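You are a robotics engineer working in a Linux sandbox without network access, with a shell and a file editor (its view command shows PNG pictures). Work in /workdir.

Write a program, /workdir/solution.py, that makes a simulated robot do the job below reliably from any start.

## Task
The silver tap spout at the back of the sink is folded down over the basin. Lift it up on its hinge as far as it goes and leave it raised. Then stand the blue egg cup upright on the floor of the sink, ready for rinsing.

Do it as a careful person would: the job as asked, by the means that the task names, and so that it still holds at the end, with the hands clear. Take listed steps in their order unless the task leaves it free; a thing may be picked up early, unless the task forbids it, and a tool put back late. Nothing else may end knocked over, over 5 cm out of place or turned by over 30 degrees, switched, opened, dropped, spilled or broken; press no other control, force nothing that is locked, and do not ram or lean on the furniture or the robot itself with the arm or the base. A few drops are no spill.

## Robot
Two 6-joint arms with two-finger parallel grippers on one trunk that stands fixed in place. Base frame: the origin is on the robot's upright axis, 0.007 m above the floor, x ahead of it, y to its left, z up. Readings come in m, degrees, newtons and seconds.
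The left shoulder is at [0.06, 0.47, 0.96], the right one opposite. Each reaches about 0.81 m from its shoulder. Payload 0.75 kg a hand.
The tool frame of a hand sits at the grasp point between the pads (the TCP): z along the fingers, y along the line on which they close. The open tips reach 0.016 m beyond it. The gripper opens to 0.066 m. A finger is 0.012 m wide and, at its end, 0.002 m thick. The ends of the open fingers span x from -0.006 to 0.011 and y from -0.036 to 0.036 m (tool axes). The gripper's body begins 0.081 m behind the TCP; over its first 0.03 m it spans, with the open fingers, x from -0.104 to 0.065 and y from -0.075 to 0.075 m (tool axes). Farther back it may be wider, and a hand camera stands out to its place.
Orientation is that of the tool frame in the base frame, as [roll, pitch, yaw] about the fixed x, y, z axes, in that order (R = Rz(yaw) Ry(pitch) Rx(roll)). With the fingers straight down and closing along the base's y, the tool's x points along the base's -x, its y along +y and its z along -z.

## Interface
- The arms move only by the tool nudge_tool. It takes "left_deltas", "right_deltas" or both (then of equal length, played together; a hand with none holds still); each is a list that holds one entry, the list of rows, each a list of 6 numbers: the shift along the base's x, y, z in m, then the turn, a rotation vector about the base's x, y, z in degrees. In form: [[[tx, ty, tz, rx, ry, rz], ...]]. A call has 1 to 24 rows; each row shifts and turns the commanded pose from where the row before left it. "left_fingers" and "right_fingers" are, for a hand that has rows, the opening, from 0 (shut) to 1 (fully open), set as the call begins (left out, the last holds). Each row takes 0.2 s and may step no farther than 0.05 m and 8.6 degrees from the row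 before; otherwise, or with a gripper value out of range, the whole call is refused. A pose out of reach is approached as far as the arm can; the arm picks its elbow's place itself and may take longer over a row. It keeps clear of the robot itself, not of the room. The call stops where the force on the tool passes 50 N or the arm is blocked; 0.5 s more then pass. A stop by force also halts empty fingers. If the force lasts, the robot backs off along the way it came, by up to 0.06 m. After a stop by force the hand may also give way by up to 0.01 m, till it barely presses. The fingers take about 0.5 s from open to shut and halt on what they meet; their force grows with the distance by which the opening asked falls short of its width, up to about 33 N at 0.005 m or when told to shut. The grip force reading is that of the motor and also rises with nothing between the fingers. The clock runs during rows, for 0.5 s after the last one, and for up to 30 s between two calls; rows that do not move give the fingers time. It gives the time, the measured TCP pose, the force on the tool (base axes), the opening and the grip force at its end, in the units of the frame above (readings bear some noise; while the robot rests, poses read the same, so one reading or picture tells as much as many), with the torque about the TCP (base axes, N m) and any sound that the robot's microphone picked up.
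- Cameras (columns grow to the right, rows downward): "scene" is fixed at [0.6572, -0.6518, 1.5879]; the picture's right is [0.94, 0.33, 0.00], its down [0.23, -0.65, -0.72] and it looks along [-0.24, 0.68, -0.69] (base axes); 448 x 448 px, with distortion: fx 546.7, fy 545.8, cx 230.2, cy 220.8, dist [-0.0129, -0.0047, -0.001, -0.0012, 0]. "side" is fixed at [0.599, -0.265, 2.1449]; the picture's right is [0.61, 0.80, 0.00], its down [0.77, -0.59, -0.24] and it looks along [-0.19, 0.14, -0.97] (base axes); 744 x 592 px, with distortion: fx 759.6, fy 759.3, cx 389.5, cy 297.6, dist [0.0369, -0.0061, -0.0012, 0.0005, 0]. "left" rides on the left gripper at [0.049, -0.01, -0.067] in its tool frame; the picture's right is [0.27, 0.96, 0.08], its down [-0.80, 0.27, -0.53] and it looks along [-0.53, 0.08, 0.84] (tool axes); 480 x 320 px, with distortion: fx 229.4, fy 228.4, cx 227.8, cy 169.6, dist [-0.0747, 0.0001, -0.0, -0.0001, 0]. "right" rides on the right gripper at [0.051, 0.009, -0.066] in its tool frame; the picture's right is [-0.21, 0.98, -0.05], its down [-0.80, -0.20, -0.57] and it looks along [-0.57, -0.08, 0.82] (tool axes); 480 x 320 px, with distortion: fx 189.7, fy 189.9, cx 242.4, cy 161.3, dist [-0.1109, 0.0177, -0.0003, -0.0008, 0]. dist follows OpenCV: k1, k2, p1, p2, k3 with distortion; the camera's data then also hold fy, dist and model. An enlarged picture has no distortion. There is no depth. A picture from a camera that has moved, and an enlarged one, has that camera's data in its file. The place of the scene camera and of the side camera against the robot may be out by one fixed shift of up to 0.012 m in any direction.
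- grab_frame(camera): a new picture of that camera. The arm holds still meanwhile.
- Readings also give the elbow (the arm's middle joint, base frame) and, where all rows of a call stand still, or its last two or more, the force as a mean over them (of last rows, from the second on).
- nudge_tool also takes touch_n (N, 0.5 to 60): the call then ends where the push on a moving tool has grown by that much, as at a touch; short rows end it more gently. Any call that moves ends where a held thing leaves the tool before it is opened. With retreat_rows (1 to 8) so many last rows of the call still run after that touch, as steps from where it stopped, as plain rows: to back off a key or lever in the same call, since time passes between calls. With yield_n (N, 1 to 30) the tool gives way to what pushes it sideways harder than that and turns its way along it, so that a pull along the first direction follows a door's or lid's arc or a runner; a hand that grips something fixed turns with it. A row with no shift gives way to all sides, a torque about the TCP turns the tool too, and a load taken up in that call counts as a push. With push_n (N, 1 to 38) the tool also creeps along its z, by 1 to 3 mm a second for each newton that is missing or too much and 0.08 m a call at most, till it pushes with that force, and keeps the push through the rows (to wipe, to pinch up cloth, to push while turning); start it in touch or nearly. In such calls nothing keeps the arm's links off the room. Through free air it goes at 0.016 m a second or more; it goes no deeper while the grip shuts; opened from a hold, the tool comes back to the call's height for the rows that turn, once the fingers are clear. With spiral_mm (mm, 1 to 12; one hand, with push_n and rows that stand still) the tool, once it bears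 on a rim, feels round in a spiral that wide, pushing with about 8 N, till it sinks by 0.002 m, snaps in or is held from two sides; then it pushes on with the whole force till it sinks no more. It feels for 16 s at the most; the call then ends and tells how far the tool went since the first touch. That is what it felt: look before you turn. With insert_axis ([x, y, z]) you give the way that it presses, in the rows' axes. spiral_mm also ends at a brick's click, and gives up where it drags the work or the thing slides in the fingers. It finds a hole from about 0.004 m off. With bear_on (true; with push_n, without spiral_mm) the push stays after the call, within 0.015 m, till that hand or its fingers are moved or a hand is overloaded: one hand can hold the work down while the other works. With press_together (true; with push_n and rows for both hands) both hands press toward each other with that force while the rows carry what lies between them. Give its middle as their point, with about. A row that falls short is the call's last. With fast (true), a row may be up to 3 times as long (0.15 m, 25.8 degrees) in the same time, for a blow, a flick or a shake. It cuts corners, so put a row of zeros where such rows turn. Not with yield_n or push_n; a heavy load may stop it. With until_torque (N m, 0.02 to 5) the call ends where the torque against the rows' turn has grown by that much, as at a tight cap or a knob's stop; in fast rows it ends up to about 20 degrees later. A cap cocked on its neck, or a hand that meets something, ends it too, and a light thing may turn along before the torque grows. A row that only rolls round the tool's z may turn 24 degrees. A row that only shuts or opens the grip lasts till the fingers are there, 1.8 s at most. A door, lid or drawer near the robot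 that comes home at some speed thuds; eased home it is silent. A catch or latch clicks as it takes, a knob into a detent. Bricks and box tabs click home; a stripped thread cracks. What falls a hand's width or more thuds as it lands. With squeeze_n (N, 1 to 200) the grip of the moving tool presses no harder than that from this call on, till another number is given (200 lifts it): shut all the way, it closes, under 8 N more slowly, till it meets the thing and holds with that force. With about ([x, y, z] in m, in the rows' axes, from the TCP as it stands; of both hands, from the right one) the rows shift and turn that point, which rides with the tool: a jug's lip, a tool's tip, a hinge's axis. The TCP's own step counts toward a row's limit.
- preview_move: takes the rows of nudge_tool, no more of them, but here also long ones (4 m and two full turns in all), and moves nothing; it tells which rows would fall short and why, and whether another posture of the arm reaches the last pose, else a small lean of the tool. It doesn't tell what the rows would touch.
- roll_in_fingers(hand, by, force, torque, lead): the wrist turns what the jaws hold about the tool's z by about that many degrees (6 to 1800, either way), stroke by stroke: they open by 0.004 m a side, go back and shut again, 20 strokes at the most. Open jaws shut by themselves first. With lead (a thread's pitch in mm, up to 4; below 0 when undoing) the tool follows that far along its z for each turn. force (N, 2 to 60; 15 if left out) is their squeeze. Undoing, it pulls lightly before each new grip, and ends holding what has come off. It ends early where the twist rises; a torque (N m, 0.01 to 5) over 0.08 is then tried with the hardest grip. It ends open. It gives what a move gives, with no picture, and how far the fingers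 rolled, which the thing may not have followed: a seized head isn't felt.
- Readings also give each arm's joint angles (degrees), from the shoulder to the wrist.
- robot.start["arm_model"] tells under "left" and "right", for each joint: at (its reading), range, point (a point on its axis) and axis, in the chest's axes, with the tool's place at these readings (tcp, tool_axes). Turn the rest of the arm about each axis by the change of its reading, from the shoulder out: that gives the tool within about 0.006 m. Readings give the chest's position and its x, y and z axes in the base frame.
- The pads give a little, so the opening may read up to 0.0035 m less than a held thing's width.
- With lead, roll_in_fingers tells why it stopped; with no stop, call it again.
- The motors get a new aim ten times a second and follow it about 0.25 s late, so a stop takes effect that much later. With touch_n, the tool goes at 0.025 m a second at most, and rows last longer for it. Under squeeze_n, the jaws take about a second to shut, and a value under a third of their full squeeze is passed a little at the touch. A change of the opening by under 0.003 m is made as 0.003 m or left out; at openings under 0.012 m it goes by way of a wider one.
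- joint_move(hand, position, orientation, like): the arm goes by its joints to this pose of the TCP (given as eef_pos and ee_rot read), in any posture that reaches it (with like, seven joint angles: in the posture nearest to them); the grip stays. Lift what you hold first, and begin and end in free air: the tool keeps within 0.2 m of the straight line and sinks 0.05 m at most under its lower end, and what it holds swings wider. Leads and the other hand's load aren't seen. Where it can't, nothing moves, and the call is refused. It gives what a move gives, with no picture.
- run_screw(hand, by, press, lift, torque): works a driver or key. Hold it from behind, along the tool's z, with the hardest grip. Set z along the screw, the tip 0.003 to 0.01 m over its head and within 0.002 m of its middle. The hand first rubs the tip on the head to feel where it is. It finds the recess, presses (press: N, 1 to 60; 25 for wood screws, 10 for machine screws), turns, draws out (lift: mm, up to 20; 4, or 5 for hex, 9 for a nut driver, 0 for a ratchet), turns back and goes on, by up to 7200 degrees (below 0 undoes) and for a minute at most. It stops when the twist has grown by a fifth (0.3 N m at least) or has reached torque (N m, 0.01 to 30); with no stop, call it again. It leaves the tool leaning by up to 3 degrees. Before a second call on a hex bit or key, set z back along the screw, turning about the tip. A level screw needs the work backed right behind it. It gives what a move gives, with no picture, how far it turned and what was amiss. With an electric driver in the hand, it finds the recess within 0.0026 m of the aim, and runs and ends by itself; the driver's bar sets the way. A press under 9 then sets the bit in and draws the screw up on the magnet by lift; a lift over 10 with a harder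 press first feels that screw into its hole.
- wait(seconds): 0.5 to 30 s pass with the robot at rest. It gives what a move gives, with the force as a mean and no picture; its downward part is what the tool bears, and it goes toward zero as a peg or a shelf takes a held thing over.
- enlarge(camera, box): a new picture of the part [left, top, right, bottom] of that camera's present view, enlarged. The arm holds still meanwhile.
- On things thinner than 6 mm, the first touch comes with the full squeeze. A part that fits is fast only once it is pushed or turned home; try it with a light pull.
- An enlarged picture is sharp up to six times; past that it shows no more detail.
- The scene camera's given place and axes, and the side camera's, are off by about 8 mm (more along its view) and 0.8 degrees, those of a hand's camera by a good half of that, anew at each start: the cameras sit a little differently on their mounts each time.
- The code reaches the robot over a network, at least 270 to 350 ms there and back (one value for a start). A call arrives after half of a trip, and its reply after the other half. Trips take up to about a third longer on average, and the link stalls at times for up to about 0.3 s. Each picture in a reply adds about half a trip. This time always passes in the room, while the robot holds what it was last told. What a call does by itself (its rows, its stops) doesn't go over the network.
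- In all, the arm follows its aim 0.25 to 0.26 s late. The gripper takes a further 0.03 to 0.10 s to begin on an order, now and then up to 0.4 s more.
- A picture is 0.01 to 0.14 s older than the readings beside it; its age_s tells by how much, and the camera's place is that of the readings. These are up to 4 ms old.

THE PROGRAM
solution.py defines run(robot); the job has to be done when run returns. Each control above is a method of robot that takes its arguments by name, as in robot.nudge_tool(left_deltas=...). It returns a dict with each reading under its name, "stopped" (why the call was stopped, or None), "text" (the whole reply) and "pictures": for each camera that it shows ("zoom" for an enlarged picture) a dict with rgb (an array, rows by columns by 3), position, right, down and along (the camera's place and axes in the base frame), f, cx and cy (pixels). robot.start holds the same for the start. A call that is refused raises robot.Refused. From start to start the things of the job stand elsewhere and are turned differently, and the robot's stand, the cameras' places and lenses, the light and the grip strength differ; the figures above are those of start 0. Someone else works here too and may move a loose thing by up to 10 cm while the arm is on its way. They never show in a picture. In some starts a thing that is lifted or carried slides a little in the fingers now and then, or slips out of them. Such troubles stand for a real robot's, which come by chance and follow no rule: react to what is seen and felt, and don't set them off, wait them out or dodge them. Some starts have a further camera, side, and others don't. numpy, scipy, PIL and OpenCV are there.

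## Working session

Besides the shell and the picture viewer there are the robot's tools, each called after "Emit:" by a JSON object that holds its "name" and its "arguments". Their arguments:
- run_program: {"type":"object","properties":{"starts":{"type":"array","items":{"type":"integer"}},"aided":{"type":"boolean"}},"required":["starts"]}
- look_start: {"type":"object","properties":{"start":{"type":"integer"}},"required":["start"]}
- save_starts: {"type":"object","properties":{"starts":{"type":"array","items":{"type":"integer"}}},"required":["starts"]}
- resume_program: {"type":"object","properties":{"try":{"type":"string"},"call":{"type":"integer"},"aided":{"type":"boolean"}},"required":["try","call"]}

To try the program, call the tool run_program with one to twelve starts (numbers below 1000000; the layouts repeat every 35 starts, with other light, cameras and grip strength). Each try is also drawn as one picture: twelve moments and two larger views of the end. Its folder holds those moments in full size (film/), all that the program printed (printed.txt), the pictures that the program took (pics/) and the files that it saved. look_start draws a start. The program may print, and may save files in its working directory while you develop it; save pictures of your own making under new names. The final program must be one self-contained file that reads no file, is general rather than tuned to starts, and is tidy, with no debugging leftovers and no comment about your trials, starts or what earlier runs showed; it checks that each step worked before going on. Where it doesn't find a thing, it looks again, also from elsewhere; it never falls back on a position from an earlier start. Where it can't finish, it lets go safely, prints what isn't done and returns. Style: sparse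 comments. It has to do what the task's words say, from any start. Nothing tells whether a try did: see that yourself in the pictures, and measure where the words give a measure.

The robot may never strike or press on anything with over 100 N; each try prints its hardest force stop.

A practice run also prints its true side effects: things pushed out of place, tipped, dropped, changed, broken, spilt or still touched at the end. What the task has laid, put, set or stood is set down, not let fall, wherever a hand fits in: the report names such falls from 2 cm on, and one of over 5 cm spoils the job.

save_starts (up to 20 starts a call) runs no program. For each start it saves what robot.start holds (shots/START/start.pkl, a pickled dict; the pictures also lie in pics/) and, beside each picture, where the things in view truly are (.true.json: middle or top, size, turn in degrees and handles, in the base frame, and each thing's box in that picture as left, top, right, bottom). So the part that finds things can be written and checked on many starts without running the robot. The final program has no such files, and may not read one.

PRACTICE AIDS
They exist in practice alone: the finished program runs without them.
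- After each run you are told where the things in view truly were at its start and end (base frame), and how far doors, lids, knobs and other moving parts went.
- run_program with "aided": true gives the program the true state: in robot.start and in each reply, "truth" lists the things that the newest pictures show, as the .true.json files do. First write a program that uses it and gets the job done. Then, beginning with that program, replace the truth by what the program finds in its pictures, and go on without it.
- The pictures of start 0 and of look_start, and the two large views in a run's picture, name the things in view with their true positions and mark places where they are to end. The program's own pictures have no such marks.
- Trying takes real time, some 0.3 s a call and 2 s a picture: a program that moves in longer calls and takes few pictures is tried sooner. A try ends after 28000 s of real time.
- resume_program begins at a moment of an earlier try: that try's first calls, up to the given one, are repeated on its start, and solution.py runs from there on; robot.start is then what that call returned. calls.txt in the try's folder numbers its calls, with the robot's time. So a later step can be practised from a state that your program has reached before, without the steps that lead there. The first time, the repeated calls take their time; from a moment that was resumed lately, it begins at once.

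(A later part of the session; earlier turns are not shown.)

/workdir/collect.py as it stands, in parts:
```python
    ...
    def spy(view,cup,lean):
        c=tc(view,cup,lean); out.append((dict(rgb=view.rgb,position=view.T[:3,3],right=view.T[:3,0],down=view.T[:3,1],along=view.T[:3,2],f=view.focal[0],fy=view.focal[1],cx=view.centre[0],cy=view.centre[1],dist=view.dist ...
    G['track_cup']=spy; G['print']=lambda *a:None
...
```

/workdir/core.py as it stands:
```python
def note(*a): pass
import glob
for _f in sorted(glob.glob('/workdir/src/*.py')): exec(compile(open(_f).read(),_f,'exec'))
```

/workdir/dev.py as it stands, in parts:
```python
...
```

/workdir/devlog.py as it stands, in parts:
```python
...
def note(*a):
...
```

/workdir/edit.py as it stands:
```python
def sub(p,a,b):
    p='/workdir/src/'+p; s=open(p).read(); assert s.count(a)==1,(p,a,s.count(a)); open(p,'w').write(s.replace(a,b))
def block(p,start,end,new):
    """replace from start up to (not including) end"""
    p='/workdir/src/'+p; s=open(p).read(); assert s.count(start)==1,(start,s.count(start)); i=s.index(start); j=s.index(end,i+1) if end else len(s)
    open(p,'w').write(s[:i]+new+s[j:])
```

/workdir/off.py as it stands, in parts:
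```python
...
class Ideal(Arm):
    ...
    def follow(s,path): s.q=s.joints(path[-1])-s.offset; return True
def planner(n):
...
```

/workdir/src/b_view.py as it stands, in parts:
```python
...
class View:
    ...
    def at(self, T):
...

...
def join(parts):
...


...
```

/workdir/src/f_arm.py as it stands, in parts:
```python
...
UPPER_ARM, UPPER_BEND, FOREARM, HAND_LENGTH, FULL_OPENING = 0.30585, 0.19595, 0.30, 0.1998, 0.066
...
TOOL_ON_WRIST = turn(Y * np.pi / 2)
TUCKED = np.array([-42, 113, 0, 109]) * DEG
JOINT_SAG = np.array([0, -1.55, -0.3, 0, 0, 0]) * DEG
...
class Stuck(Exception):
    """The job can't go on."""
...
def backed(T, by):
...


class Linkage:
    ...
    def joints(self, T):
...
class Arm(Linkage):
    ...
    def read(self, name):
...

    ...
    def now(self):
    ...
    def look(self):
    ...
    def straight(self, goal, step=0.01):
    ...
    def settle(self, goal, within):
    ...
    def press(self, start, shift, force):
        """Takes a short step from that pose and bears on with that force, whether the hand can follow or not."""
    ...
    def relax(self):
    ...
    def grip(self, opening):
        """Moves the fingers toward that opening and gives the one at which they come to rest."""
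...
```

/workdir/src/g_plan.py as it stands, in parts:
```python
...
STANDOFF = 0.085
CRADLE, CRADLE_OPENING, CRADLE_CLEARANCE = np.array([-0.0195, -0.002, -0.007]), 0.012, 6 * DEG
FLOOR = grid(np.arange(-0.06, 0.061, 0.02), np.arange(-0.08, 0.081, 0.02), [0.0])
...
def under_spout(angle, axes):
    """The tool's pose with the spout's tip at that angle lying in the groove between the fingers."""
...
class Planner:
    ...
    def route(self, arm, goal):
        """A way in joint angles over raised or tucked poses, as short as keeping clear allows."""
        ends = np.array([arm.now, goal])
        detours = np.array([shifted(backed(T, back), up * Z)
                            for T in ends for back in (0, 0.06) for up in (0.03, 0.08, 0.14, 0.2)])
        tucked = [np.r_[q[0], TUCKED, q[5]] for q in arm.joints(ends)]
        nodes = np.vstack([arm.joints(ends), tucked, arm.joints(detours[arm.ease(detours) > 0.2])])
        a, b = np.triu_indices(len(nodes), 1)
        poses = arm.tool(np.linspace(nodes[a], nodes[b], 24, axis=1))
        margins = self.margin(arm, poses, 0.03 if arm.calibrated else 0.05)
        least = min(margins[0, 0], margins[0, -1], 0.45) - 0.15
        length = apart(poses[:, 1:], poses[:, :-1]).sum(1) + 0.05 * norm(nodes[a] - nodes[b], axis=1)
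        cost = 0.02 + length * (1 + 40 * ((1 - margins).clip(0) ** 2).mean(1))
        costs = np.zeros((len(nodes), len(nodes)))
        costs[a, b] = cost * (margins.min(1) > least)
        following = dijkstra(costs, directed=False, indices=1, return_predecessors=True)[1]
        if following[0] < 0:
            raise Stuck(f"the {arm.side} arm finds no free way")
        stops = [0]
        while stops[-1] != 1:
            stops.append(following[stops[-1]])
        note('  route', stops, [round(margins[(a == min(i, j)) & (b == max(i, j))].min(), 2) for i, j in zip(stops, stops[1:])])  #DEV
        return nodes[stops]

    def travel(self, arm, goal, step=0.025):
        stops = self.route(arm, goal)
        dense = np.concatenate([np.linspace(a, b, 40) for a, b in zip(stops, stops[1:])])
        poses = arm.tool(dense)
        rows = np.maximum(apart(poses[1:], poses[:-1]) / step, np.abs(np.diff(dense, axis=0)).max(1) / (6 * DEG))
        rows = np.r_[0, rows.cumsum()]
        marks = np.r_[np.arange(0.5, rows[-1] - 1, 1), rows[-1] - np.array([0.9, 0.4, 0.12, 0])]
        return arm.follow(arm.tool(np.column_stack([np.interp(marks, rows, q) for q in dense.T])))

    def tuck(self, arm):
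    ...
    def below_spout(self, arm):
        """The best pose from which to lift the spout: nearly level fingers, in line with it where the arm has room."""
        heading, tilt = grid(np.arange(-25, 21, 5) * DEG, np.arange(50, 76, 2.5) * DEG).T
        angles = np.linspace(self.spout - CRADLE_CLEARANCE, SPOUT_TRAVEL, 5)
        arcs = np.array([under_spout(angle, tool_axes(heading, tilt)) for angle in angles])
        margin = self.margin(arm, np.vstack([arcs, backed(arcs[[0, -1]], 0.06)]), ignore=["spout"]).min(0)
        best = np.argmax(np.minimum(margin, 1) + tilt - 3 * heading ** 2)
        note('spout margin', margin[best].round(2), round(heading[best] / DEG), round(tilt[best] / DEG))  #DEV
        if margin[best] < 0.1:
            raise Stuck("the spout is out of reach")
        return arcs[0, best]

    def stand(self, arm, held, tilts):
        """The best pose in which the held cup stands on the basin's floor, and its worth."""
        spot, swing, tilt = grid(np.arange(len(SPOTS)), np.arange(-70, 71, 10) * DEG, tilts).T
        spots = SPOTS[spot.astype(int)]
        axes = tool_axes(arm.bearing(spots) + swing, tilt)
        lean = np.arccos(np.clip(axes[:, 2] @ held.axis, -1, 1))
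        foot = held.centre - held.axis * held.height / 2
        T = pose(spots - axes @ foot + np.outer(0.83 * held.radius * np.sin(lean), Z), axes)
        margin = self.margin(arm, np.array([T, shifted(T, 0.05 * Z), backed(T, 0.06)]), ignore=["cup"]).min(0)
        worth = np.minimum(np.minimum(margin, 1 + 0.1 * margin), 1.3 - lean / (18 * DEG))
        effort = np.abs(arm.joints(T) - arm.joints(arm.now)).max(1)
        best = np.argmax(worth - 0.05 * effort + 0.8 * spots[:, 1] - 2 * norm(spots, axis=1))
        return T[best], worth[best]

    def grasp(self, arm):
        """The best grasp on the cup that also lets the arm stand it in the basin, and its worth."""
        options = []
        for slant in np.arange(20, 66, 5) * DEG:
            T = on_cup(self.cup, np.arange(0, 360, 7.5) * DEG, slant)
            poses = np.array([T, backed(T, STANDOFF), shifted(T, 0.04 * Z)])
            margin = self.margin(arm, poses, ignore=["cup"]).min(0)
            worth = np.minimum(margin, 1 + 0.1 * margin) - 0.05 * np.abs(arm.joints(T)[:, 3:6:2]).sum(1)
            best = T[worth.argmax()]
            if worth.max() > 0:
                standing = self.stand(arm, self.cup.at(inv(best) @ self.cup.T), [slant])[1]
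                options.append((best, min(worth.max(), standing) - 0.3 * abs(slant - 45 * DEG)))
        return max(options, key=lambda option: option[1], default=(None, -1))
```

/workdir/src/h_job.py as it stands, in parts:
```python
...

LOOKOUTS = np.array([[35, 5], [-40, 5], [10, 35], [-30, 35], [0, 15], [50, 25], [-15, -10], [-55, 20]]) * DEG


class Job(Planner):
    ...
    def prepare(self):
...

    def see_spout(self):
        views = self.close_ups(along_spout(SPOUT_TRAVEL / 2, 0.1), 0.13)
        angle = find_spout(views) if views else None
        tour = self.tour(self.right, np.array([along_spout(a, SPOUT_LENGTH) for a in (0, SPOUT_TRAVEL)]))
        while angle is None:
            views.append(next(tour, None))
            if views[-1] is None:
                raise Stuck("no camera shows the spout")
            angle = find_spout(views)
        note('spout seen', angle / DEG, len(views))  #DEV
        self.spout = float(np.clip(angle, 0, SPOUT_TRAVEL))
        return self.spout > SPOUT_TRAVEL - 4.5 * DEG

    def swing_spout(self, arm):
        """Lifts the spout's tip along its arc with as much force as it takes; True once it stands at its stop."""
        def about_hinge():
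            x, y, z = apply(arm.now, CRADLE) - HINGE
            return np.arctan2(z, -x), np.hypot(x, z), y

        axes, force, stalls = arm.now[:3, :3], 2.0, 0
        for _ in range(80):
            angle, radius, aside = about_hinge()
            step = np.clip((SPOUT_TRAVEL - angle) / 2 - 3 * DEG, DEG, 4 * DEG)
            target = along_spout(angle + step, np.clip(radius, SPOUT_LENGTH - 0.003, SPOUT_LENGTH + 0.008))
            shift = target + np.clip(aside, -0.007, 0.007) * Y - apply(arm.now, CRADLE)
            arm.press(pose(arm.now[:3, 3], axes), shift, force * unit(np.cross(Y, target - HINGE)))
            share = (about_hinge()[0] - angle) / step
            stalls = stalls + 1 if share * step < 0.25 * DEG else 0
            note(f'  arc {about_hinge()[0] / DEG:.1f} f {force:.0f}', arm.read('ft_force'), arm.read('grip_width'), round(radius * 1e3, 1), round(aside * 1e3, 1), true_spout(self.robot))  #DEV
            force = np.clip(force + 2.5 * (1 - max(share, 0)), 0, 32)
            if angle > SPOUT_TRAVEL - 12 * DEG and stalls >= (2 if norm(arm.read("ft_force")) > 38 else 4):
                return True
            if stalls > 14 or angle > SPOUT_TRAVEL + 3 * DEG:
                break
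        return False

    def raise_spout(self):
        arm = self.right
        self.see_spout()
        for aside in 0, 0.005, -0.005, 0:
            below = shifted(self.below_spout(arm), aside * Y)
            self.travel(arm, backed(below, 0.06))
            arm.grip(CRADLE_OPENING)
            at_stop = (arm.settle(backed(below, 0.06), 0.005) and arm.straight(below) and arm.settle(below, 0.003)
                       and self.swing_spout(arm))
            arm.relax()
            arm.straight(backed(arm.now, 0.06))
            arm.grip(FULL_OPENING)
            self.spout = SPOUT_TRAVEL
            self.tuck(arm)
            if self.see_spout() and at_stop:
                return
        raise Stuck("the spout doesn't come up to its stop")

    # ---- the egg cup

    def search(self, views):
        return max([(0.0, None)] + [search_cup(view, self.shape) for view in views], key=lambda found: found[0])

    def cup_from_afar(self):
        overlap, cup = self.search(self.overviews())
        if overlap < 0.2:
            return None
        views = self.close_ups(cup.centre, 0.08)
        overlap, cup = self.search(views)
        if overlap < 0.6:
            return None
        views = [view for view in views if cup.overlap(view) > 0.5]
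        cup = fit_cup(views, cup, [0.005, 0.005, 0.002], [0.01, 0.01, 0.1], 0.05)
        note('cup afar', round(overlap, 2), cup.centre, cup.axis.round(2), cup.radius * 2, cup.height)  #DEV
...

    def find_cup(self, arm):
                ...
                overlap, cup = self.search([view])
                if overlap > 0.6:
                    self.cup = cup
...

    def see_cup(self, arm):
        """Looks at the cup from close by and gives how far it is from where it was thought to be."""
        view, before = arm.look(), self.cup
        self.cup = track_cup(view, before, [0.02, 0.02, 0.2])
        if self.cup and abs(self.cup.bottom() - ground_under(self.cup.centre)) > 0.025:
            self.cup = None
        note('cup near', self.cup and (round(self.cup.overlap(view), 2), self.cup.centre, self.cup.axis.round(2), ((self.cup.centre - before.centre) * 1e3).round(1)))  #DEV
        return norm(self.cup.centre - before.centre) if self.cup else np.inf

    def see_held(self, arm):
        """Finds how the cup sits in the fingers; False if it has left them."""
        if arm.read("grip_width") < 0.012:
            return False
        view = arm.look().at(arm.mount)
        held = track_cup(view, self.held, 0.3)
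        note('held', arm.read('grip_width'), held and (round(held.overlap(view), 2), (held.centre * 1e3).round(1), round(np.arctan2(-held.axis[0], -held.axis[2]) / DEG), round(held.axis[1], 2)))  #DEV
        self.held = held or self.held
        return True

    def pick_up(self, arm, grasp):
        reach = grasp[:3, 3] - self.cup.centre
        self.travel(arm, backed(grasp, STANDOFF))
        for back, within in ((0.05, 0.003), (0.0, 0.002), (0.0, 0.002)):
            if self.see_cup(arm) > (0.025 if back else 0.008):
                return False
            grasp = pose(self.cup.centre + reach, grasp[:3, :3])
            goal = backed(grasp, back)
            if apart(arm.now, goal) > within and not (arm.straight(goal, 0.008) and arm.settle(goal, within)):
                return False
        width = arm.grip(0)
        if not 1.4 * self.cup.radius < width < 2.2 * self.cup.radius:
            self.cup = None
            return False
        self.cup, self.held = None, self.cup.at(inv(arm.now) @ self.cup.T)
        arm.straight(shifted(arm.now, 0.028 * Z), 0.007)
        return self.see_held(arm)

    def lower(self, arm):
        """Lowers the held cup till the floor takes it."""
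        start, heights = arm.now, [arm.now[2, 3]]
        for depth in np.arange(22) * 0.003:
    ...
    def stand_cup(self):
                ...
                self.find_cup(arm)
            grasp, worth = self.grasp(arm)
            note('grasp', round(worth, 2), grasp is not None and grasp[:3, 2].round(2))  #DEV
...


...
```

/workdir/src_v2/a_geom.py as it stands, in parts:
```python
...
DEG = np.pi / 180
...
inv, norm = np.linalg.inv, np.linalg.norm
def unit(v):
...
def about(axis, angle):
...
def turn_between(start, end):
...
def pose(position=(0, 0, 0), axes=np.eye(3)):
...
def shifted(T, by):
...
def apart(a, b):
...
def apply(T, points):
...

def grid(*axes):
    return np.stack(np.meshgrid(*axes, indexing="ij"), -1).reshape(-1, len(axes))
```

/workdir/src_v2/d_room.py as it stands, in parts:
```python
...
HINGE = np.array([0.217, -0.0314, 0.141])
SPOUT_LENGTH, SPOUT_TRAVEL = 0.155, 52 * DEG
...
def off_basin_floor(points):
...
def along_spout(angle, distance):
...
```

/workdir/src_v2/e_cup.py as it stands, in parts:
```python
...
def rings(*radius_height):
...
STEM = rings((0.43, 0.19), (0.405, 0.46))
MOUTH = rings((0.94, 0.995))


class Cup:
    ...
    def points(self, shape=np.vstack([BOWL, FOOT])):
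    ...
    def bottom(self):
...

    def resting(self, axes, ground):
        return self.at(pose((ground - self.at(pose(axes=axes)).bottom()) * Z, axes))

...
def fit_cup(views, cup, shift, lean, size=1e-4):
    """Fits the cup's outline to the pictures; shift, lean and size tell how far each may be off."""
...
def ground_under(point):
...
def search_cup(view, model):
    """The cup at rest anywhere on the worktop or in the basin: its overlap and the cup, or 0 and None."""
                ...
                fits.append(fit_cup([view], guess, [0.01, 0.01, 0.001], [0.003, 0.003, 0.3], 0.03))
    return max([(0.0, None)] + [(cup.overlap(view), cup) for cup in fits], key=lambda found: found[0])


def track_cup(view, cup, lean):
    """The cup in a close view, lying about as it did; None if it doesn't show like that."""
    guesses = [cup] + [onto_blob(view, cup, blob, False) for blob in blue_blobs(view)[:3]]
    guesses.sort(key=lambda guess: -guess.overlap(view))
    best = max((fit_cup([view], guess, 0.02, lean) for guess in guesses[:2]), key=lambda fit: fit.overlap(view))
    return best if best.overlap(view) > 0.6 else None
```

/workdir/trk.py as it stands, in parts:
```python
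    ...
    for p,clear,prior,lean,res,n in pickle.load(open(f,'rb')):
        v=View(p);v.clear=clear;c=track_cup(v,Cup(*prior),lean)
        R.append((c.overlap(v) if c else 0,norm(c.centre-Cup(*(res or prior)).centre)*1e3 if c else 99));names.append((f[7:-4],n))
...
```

```bash
cd /workdir && cat > t.py <<'E'
from edit import *
sub('f_arm.py',"TUCKED = np.array([-42, 113, 0, 109]) * DEG","TUCKED, POISED = np.array([[-42, 113, 0, 109], [5, 80, 0, 80]]) * DEG")
sub('g_plan.py',"        tucked = [np.r_[q[0], TUCKED, q[5]] for q in arm.joints(ends)]\n        nodes = np.vstack([arm.joints(ends), tucked,","        hubs = [np.r_[q[0] + swing, posture, q[5]]\n                for q in arm.joints(ends) for posture in (TUCKED, POISED) for swing in (0, 20 * DEG)]\n        nodes = np.vstack([arm.joints(ends), hubs,")
sub('g_plan.py',"np.arange(20, 66, 5) * DEG","np.arange(20, 81, 5) * DEG")
sub('g_plan.py',"self.cup.T), [slant])[1]","self.cup.T), slant - np.array([0, 8, 16]) * DEG)[1]")
E
python3 t.py; cat > seq.py <<'E'
from off import *
import multiprocessing as mp
def f(s):
    M=[]
    core.note=lambda *a: M.append(min(a[2])) if a[0]=='  route' else None
    P,R,Lf=planner(s);c0=P.cup.centre;o=[]
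    try:
        for a in (0,25,52):
            P.spout=a*DEG;T=P.below_spout(R);P.travel(R,backed(T,.06));R.follow([backed(under_spout(48*DEG,T[:3,:3]),.06)]);P.spout=SPOUT_TRAVEL;P.tuck(R)
        o.append(f'({min(M):.1f})')
        for dx in (-.05,0,.05,.075,.1):
            P.cup=Cup(pose([max(c0[0]+dx,-.2),c0[1] if not dx else .25,.147]))
            t=time.time();G,w=P.grasp(R);t=time.time()-t;o.append(f'{w:.1f}')
            if w>.15:
                P.travel(R,backed(G,STANDOFF));R.follow([shifted(G,.028*Z)]);P.cup,P.held=None,P.cup.at(inv(G)@P.cup.T)
                sl=np.arctan2(-P.held.axis[0],-P.held.axis[2]);S,w2=P.stand(R,P.held,sl+np.arange(-16,17,4)*DEG);P.travel(R,shifted(S,.035*Z))
                P.cup,P.held=P.held.at(S@P.held.T),None;R.follow([backed(S,.07)]);P.tuck(R)
        o.append(f'({min(M):.1f})')
    except Stuck as e: o.append(str(e))
    return f'{s}: '+' '.join(o)+(f' t{t:.1f}' if s<2 else '')+';'
print(*mp.Pool(2).map(f,range(35)))
E
time OMP_NUM_THREADS=1 python3 seq.py
```

```text
0: (-0.1) 1.1 1.1 1.1 1.1 1.1 (-0.1) t1.0; 1: (0.0) 1.1 1.1 1.1 1.1 1.1 (0.0) t0.8; 2: (1.0) 1.1 1.1 1.1 1.1 1.1 (1.0); 3: (0.8) 1.1 1.1 1.1 1.0 0.6 (0.8); 4: (0.8) 1.1 1.1 1.1 1.1 1.0 (0.8); 5: (0.8) 1.1 1.1 0.6 0.4 0.1 (0.5); 6: (0.2) 1.1 1.1 1.1 0.9 0.7 (0.2); 7: (0.8) 1.1 1.1 1.1 1.1 1.1 (0.7); 8: (0.8) 1.1 1.1 1.1 1.0 0.8 (0.8); 9: (0.8) 1.1 1.1 1.0 0.7 0.5 (0.6); 10: (0.3) 1.1 1.1 0.8 0.6 0.4 (0.3); 11: (0.8) 1.1 1.0 0.6 0.4 0.0 (0.6); 12: (0.8) 1.1 1.1 1.0 0.8 0.4 (0.8); 13: (0.2) 1.1 1.1 1.0 0.7 0.5 (0.2); 14: (1.2) 1.1 1.1 1.1 1.1 1.1 (1.0); 15: (0.8) 1.1 1.1 1.1 1.1 0.9 (0.8); 16: (0.3) 1.1 1.1 1.1 0.9 0.7 (0.3); 17: (0.2) 1.1 1.1 1.1 1.1 1.0 (0.2); 18: (0.8) 1.1 1.1 0.7 0.5 0.1 (0.6); 19: (0.5) 1.1 1.1 1.0 0.9 0.7 (0.5); 20: (0.8) 1.1 1.1 1.1 1.0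 0.8 (0.8); 21: (0.8) 1.1 1.1 0.6 -0.0 -1.0 (0.8); 22: (0.8) 0.9 0.8 0.6 0.3 0.0 (0.4); 23: (0.8) 1.1 1.1 0.9 0.7 0.4 (0.6); 24: (0.8) 1.1 1.1 0.9 0.7 0.5 (0.6); 25: (0.9) 1.1 1.1 1.1 1.1 0.7 (0.8); 26: (1.2) 1.0 1.0 1.0 1.1 1.1 (0.8); 27: (0.9) 1.1 1.1 1.1 1.1 1.1 (0.9); 28: (0.8) 1.1 1.1 0.9 0.4 0.2 (0.5); 29: (0.8) 1.1 1.1 1.1 1.1 1.1 (0.8); 30: (0.9) 1.1 1.1 1.1 1.1 1.1 (0.9); 31: (0.4) 1.1 1.1 0.8 0.5 -0.0 (0.4); 32: (0.9) 1.1 1.1 1.1 0.8 0.6 (0.9); 33: (0.8) 1.1 1.1 1.1 1.1 1.1 (0.8); 34: (0.8) 1.1 1.1 1.1 0.9 0.6 (0.7);
real	2m50.022s
user	5m3.356s
sys	0m3.483s
```

```bash
cd /workdir; cat > t.py <<'E'
from off import *
for s in (0,1,6,10,13,16,17,19,31):
    M=[]
    core.note=lambda *a: M.append(float(min(a[2]))) if a[0]=='  route' else None
    P,R,Lf=planner(s)
    T=P.below_spout(R);P.travel(R,backed(T,.06));R.follow([backed(under_spout(48*DEG,T[:3,:3]),.06)]);P.spout=SPOUT_TRAVEL;P.tuck(R)
    print(s,M)
E
python3 t.py
```

```text
0 [-0.14, 1.43, 0.86, 1.43]
1 [0.04, 1.43, 0.85, 1.29]
6 [0.16, 1.43, 0.85, 1.43]
10 [1.43, 0.28, 0.85, 1.43]
13 [1.43, 0.19, 0.85, 1.43]
16 [1.43, 0.35, 0.85, 1.43]
17 [0.24, 1.37, 0.85, 0.92]
19 [0.53, 1.43, 0.85, 1.43]
31 [1.43, 0.38, 0.85, 0.92]
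```

```bash
cd /workdir && cat > t.py <<'E'
from edit import *
# planning
sub('g_plan.py',"angles = np.linspace(self.spout - CRADLE_CLEARANCE, SPOUT_TRAVEL, 5)","angles = np.linspace(-6 * DEG, SPOUT_TRAVEL, 5)")
sub('g_plan.py',"CRADLE, CRADLE_OPENING, CRADLE_CLEARANCE = np.array([-0.0195, -0.002, -0.007]), 0.012, 6 * DEG","CRADLE, CRADLE_OPENING = np.array([-0.0195, -0.003, -0.007]), 0.012")
sub('g_plan.py','''    def stand(self, arm, held, tilts):
        """The best pose in which the held cup stands on the basin's floor, and its worth."""
''','''    def stand(self, arm, held, leeway=np.arange(-16, 17, 4) * DEG):
        """The best pose in which the held cup stands on the basin's floor, and its worth."""
        tilts = np.clip(np.arctan2(-held.axis[0], -held.axis[2]), 0, 70 * DEG) + leeway
''')
sub('g_plan.py',"1.3 - lean / (18 * DEG))","np.interp(lean / DEG, [0, 20, 90], [1.3, 0.2, 0.05]))")
sub('g_plan.py',"self.cup.T), slant - np.array([0, 8, 16]) * DEG)[1]","self.cup.T), np.array([0, -8, -16]) * DEG)[1]")
sub('g_plan.py',"min(worth.max(), standing) - 0.3 * abs(slant - 45 * DEG)","min(worth.max(), standing) * (1 - 0.3 * abs(slant - 45 * DEG))")
sub('g_plan.py',"np.minimum(margin, 1 + 0.1 * margin) - 0.05 * np.abs(arm.joints(T)[:, 3:6:2]).sum(1)","np.minimum(margin, 1 + 0.1 * margin) * (1 - 0.05 * np.abs(arm.joints(T)[:, 3:6:2]).sum(1))")
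sub('g_plan.py',"np.argmax(worth - 0.05 * effort + 0.8 * spots[:, 1] - 2 * norm(spots, axis=1))","np.argmax(worth * (1 - 0.05 * effort + 0.8 * spots[:, 1] - 2 * norm(spots, axis=1)))")
sub('e_cup.py',"    def resting(self","""    def apart(self, other):
        ends = np.outer([-0.5, 0.5], Z)
        return norm(self.points(ends) - other.points(ends), axis=1).max()

    def resting(self""")
# the spout
sub('h_job.py',"        return self.spout > SPOUT_TRAVEL - 4.5 * DEG\n","        return SPOUT_TRAVEL - self.spout\n")
sub('h_job.py',"    def see_spout(self):\n",'    def see_spout(self):\n        """Finds the spout and gives the angle that it lacks of being fully raised."""\n')
block('h_job.py',"        def about_hinge():","            share = ","""        def about_hinge():
            x, y, z = apply(arm.now, CRADLE) - HINGE
            return np.array([np.arctan2(z, -x), np.hypot(x, z), y])

        axes, track, force, stalls = arm.now[:3, :3], np.r_[SPOUT_LENGTH + 0.003, about_hinge()[2]], 2.0, 0
        for _ in range(90):
            angle, (radius, aside) = about_hinge()[0], 0.7 * about_hinge()[1:] + 0.3 * track
            step = np.clip((SPOUT_TRAVEL - angle) / 2 - 3 * DEG, DEG, 4 * DEG)
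            target = along_spout(angle + step, radius) + aside * Y
            push = force * unit(np.cross(Y, target - HINGE))
            arm.press(pose(arm.now[:3, 3], axes), target - apply(arm.now, CRADLE), push)
""")
sub('h_job.py',"round(radius * 1e3, 1), round(aside * 1e3, 1)","*(about_hinge()[1:] * 1e3).round(1)")
block('h_job.py',"    def raise_spout(self):","    # ---- the egg cup",'''    def raise_spout(self):
        arm, stops_felt = self.right, 0
        self.see_spout()
        for aside in 0, 0.005, -0.005, 0:
            below = shifted(self.below_spout(arm), aside * Y)
            self.travel(arm, backed(below, 0.06))
            arm.grip(CRADLE_OPENING)
            if arm.settle(backed(below, 0.06), 0.004):
                if arm.straight(below, 0.006) and arm.settle(below, 0.003):
                    stops_felt += self.swing_spout(arm)
                arm.relax()
                arm.straight(backed(arm.now, 0.06))
            arm.grip(FULL_OPENING)
            self.spout = SPOUT_TRAVEL
            self.tuck(arm)
            if self.see_spout() < stops_felt * SPOUT_SIGHT:
                return
        if self.see_spout() > SPOUT_SIGHT:
            raise Stuck("the spout doesn't come up to its stop")

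''')
sub('h_job.py',"[-55, 20]]) * DEG\n","[-55, 20]]) * DEG\nSPOUT_SIGHT = 4.5 * DEG\n")
# the cup
block('h_job.py',"    def see_cup(self, arm):",None,'''    def see_cup(self, arm):
        """Looks at the cup from close by and gives how far it is from where it was thought to be."""
        view, before = arm.look(), self.cup
        overlap, cup = track_cup(view, before, [0.02, 0.02, 0.2])
        if abs(cup.bottom() - ground_under(cup.centre)) > 0.025:
            overlap = 0.0
        if overlap < GOOD_MATCH:
            overlap, cup = best_of([(overlap, cup), search_cup(view, self.shape)])
        self.cup = cup if overlap > FAIR_MATCH else None
        note('cup near', self.cup and (round(overlap, 2), cup.centre, cup.axis.round(2), ((cup.centre - before.centre) * 1e3).round(1)))  #DEV
        return cup.apart(before) if self.cup else np.inf

    def see_held(self, arm):
        """Finds how the cup sits in the fingers; False if it has left them."""
        if arm.read("grip_width") < 0.012:
            return False
        view, found = arm.look().at(arm.mount), [(FAIR_MATCH, self.held)]
        for swing in np.array([0, -25, 25, -50, 50, -80, 80]) * DEG:
            if best_of(found)[0] < GOOD_MATCH:
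                found.append(track_cup(view, self.held.at(pose(axes=about(Y, swing)) @ self.held.T), 0.3))
        self.held = best_of(found)[1]
        note('held', arm.read('grip_width'), round(best_of(found)[0], 2), (self.held.centre * 1e3).round(1), round(np.arctan2(-self.held.axis[0], -self.held.axis[2]) / DEG), round(self.held.axis[1], 2))  #DEV
        return True

    def pick_up(self, arm):
        grasp, worth = self.grasp(arm)
        note('grasp', round(worth, 2), grasp is not None and grasp[:3, 2].round(2))  #DEV
        if worth <= 0:
            raise Stuck("the egg cup is out of reach")
        reach = grasp[:3, 3] - self.cup.centre
        self.travel(arm, backed(grasp, STANDOFF))
        if not arm.settle(backed(grasp, STANDOFF), 0.01):
            return False
        for back, within in (0.05, 0.003), (0.0, 0.002), (0.0, 0.0025):
            if self.see_cup(arm) > (0.025 if back else 0.01):
                return False
            grasp = pose(self.cup.centre + reach, grasp[:3, :3])
            goal = backed(grasp, back)
            if apart(arm.now, goal) > within and not (arm.straight(goal, 0.008) and arm.settle(goal, within)):
                return False
        cup, self.cup = self.cup, None
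        if not 1.4 * cup.radius < arm.grip(0) < 2.2 * cup.radius:
            return False
        self.held = cup.at(inv(arm.now) @ cup.T)
        arm.straight(shifted(arm.now, 0.028 * Z), 0.007)
        return self.see_held(arm)

    def lower(self, arm):
        """Lowers the held cup till the ground takes it."""
        start, heights = arm.now, [arm.now[2, 3]]
        for depth in np.arange(22) * 0.003:
            arm.press(shifted(start, -depth * Z), -0.003 * Z, np.zeros(3))
            heights.append(arm.now[2, 3])
            cup = self.held.at(arm.now @ self.held.T)
            note(f'  lower {cup.bottom() * 1e3:.1f}', arm.read('ft_force'))  #DEV
            gap = cup.bottom() - ground_under(cup.centre)
            steps = 3 if gap < 0.006 else 6
            stalled = len(heights) > steps and heights[-1 - steps] - heights[-1] < 0.002
            if stalled or gap < -0.012 or arm.read("grip_width") < 0.012:
                break
        arm.relax()

    def set_down(self, arm):
        def ready(height):
            return self.held.apart(planned) < 0.007 and apart(arm.now, shifted(goal, height * Z)) < 0.015

        for _ in range(7):
            planned, (goal, worth) = self.held, self.stand(arm, self.held)
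            note('stand', round(worth, 2), goal[:3, 3], goal[:3, 2].round(2))  #DEV
            if worth <= 0:
                break
            self.travel(arm, shifted(goal, 0.035 * Z), 0.02)
            if self.see_held(arm) and ready(0.035):
                arm.straight(shifted(goal, 0.011 * Z), 0.006)
                if self.see_held(arm) and ready(0.011):
                    return self.lower(arm)
            if arm.read("grip_width") < 0.012:
                return
        raise Stuck("the egg cup can't be brought to the sink's floor")

    def let_go(self, arm):
        """Opens the hand and backs off; then looks at the cup, if it was held."""
        cup = self.held.at(arm.now @ self.held.T) if self.held and arm.read("grip_width") > 0.012 else None
        self.held = None
        arm.grip(FULL_OPENING)
        arm.straight(backed(arm.now, 0.07), 0.007)
        if cup:
            self.cup = cup.at(pose(cup.centre))
            self.see_cup(arm)

    def stand_cup(self):
        arm, self.cup = self.right, None
        for _ in range(9):
            if self.cup is None:
                self.find_cup(arm)
            if self.cup.lean < 8 * DEG and abs(self.cup.bottom()) < 0.012 and off_basin_floor(self.cup.centre) < 0:
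                return
            if self.pick_up(arm):
                self.set_down(arm)
            self.let_go(arm)
        raise Stuck("the egg cup doesn't stand")

    def finish(self):
        self.tuck(self.right)
        if self.see_spout() > 2 * SPOUT_SIGHT:
            self.raise_spout()

    def withdraw(self):
        """Sets down what the hand still holds and takes the arm out of the way."""
        try:
            if self.held:
                self.lower(self.right)
                self.let_go(self.right)
            self.tuck(self.right)
        except (Stuck, self.robot.Refused) as reason:
            print(f"The arm stays where it is, because {reason}.")


def run(robot):
    job, left_to_do = None, ["raise the spout", "stand the egg cup in the sink"]
    try:
        job = Job(robot)
        job.prepare()
        job.raise_spout()
        left_to_do.pop(0)
        job.stand_cup()
        left_to_do = ["leave the spout raised"]
        job.finish()
        print("Done: the spout is raised and the egg cup stands in the sink.")
    except (Stuck, robot.Refused) as reason:
        print(f"Not done: {' and '.join(left_to_do)}, because {reason}.")
    if job:
        job.withdraw()
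''')
sub('e_cup.py',"""    best = max((fit_cup([view], guess, 0.02, lean) for guess in guesses[:2]), key=lambda fit: fit.overlap(view))
    return best if best.overlap(view) > 0.6 else None""","""    fits = [fit_cup([view], guess, 0.02, lean) for guess in guesses[:2]]
    return best_of((fit.overlap(view), fit) for fit in fits)""")
sub('e_cup.py',"lying about as it did; None if it doesn't show like that.","lying about as it did: its overlap and the cup.")
sub('e_cup.py',"    return max([(0.0, None)] + [(cup.overlap(view), cup) for cup in fits], key=lambda found: found[0])","    return best_of((fit.overlap(view), fit) for fit in fits)")
sub('e_cup.py',"MOUTH = rings((0.94, 0.995))\n","MOUTH = rings((0.94, 0.995))\nFAIR_MATCH, GOOD_MATCH = 0.6, 0.79\n")
sub('a_geom.py',"def grid(*axes):","def best_of(rated):\n    return max(rated, key=lambda pair: pair[0], default=(0.0, None))\n\n\ndef grid(*axes):")
sub('h_job.py',"max([(0.0, None)] + [search_cup(view, self.shape) for view in views], key=lambda found: found[0])","best_of(search_cup(view, self.shape) for view in views)")
sub('h_job.py',"        if overlap < 0.6:","        if overlap < FAIR_MATCH:")
sub('h_job.py',"if overlap > 0.6:","if overlap > FAIR_MATCH:")
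sub('h_job.py',"grasp, worth = self.grasp(arm)","worth, grasp = self.grasp(arm)")
sub('h_job.py',"planned, (goal, worth) =","planned, (worth, goal) =")
sub('g_plan.py',"return T[best], worth[best]","return worth[best], T[best]")
sub('g_plan.py',"* DEG)[1]\n                options.append((best, min(worth.max(), standing) * (1 - 0.3 * abs(slant - 45 * DEG))))","* DEG)[0]\n                options.append((min(worth.max(), standing) * (1 - 0.3 * abs(slant - 45 * DEG)), best))")
sub('g_plan.py',"max(options, key=lambda option: option[1], default=(None, -1))","best_of(options)")
sub('g_plan.py',"    def travel(self, arm, goal, step=0.025):\n","    def travel(self, arm, goal, step=0.025):\n        if apart(arm.now, goal) < 0.006 and norm(turn_between(arm.now, goal)) < 2 * DEG:\n            return True\n")
E
python3 t.py && ./build.sh dev
sed -i 's/c=track_cup(v,Cup(\*prior),lean)/c=track_cup(v,Cup(*prior),lean)[1]/' trk.py; sed -i 's/G,w=P.grasp/w,G=P.grasp/; s/S,w2=P.stand(R,P.held,sl+np.arange(-16,17,4)\*DEG)/w2,S=P.stand(R,P.held)/' seq.py; sed -i 's/c=tc(view,cup,lean); out/c0=tc(view,cup,lean); c=c0[1] if isinstance(c0,tuple) else c0; out/; s/r.n)); return c$/r.n)); return c0/' collect.py
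cat > sum.py <<'E'
# one line per try
import sys,glob,re,numpy as np
for d in sorted(glob.glob(f'/workdir/runs/{sys.argv[1]}_*')):
    N=open(d+'/notes.txt').read();o=[d.split('start')[1],open(d+'/printed.txt').read().strip().split('\n')[-1][:90].replace('Done: the spout is raised and the egg cup stands in the sink.','ok')]
    A=[(float(a),int(f)) for a,f in re.findall(r' arc (\S+) f (\d+)',N)]
    o.append('seen '+','.join(str(round(float(x)))+('' if int(n)<3 else f'v{n}') for x,n in re.findall(r'spout seen (\S+) (\d+)',N)))
    if A: o.append(f'arc {len(A)} f{max([f for a,f in A if a<42]+[0])} end {A[-1][0]:.0f}')
    o.append('grasp '+','.join(re.findall(r'\] grasp (\S+)',N)))
    ov=[float(x) for x in re.findall(r'cup near \((\S+),',N)];o.append(f'near {min(ov,default=0)}'+' None'*N.count('cup near None'))
    o.append('held '+' '.join(f'{s}°{float(v)*100:.0f}' for v,s in re.findall(r'held \S+ (\S+) \[.*?\] (\S+)',N)))
    o.append('low '+','.join(re.findall(r'lower (\S+) [^\n]*\n(?!\S+ +lower)',N)))
    for k,t in(('blocked','blocked'),('force','force on the tool'),('left','left the tool'),('LEANT','leant'),('REACH','out of reach')):
        n=sum(t in l for l in N.split('\n') if 'ODD' in l)
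        if n:o.append(f'{k}x{n}')
    o+=[l[:100] for l in N.split('\n') if 'ODD' in l and not re.search('blocked|force on the tool|left the tool|leant|out of reach',l)]
    print(*o,sep=' | ')
E
```

```text
1232 solution.py
```

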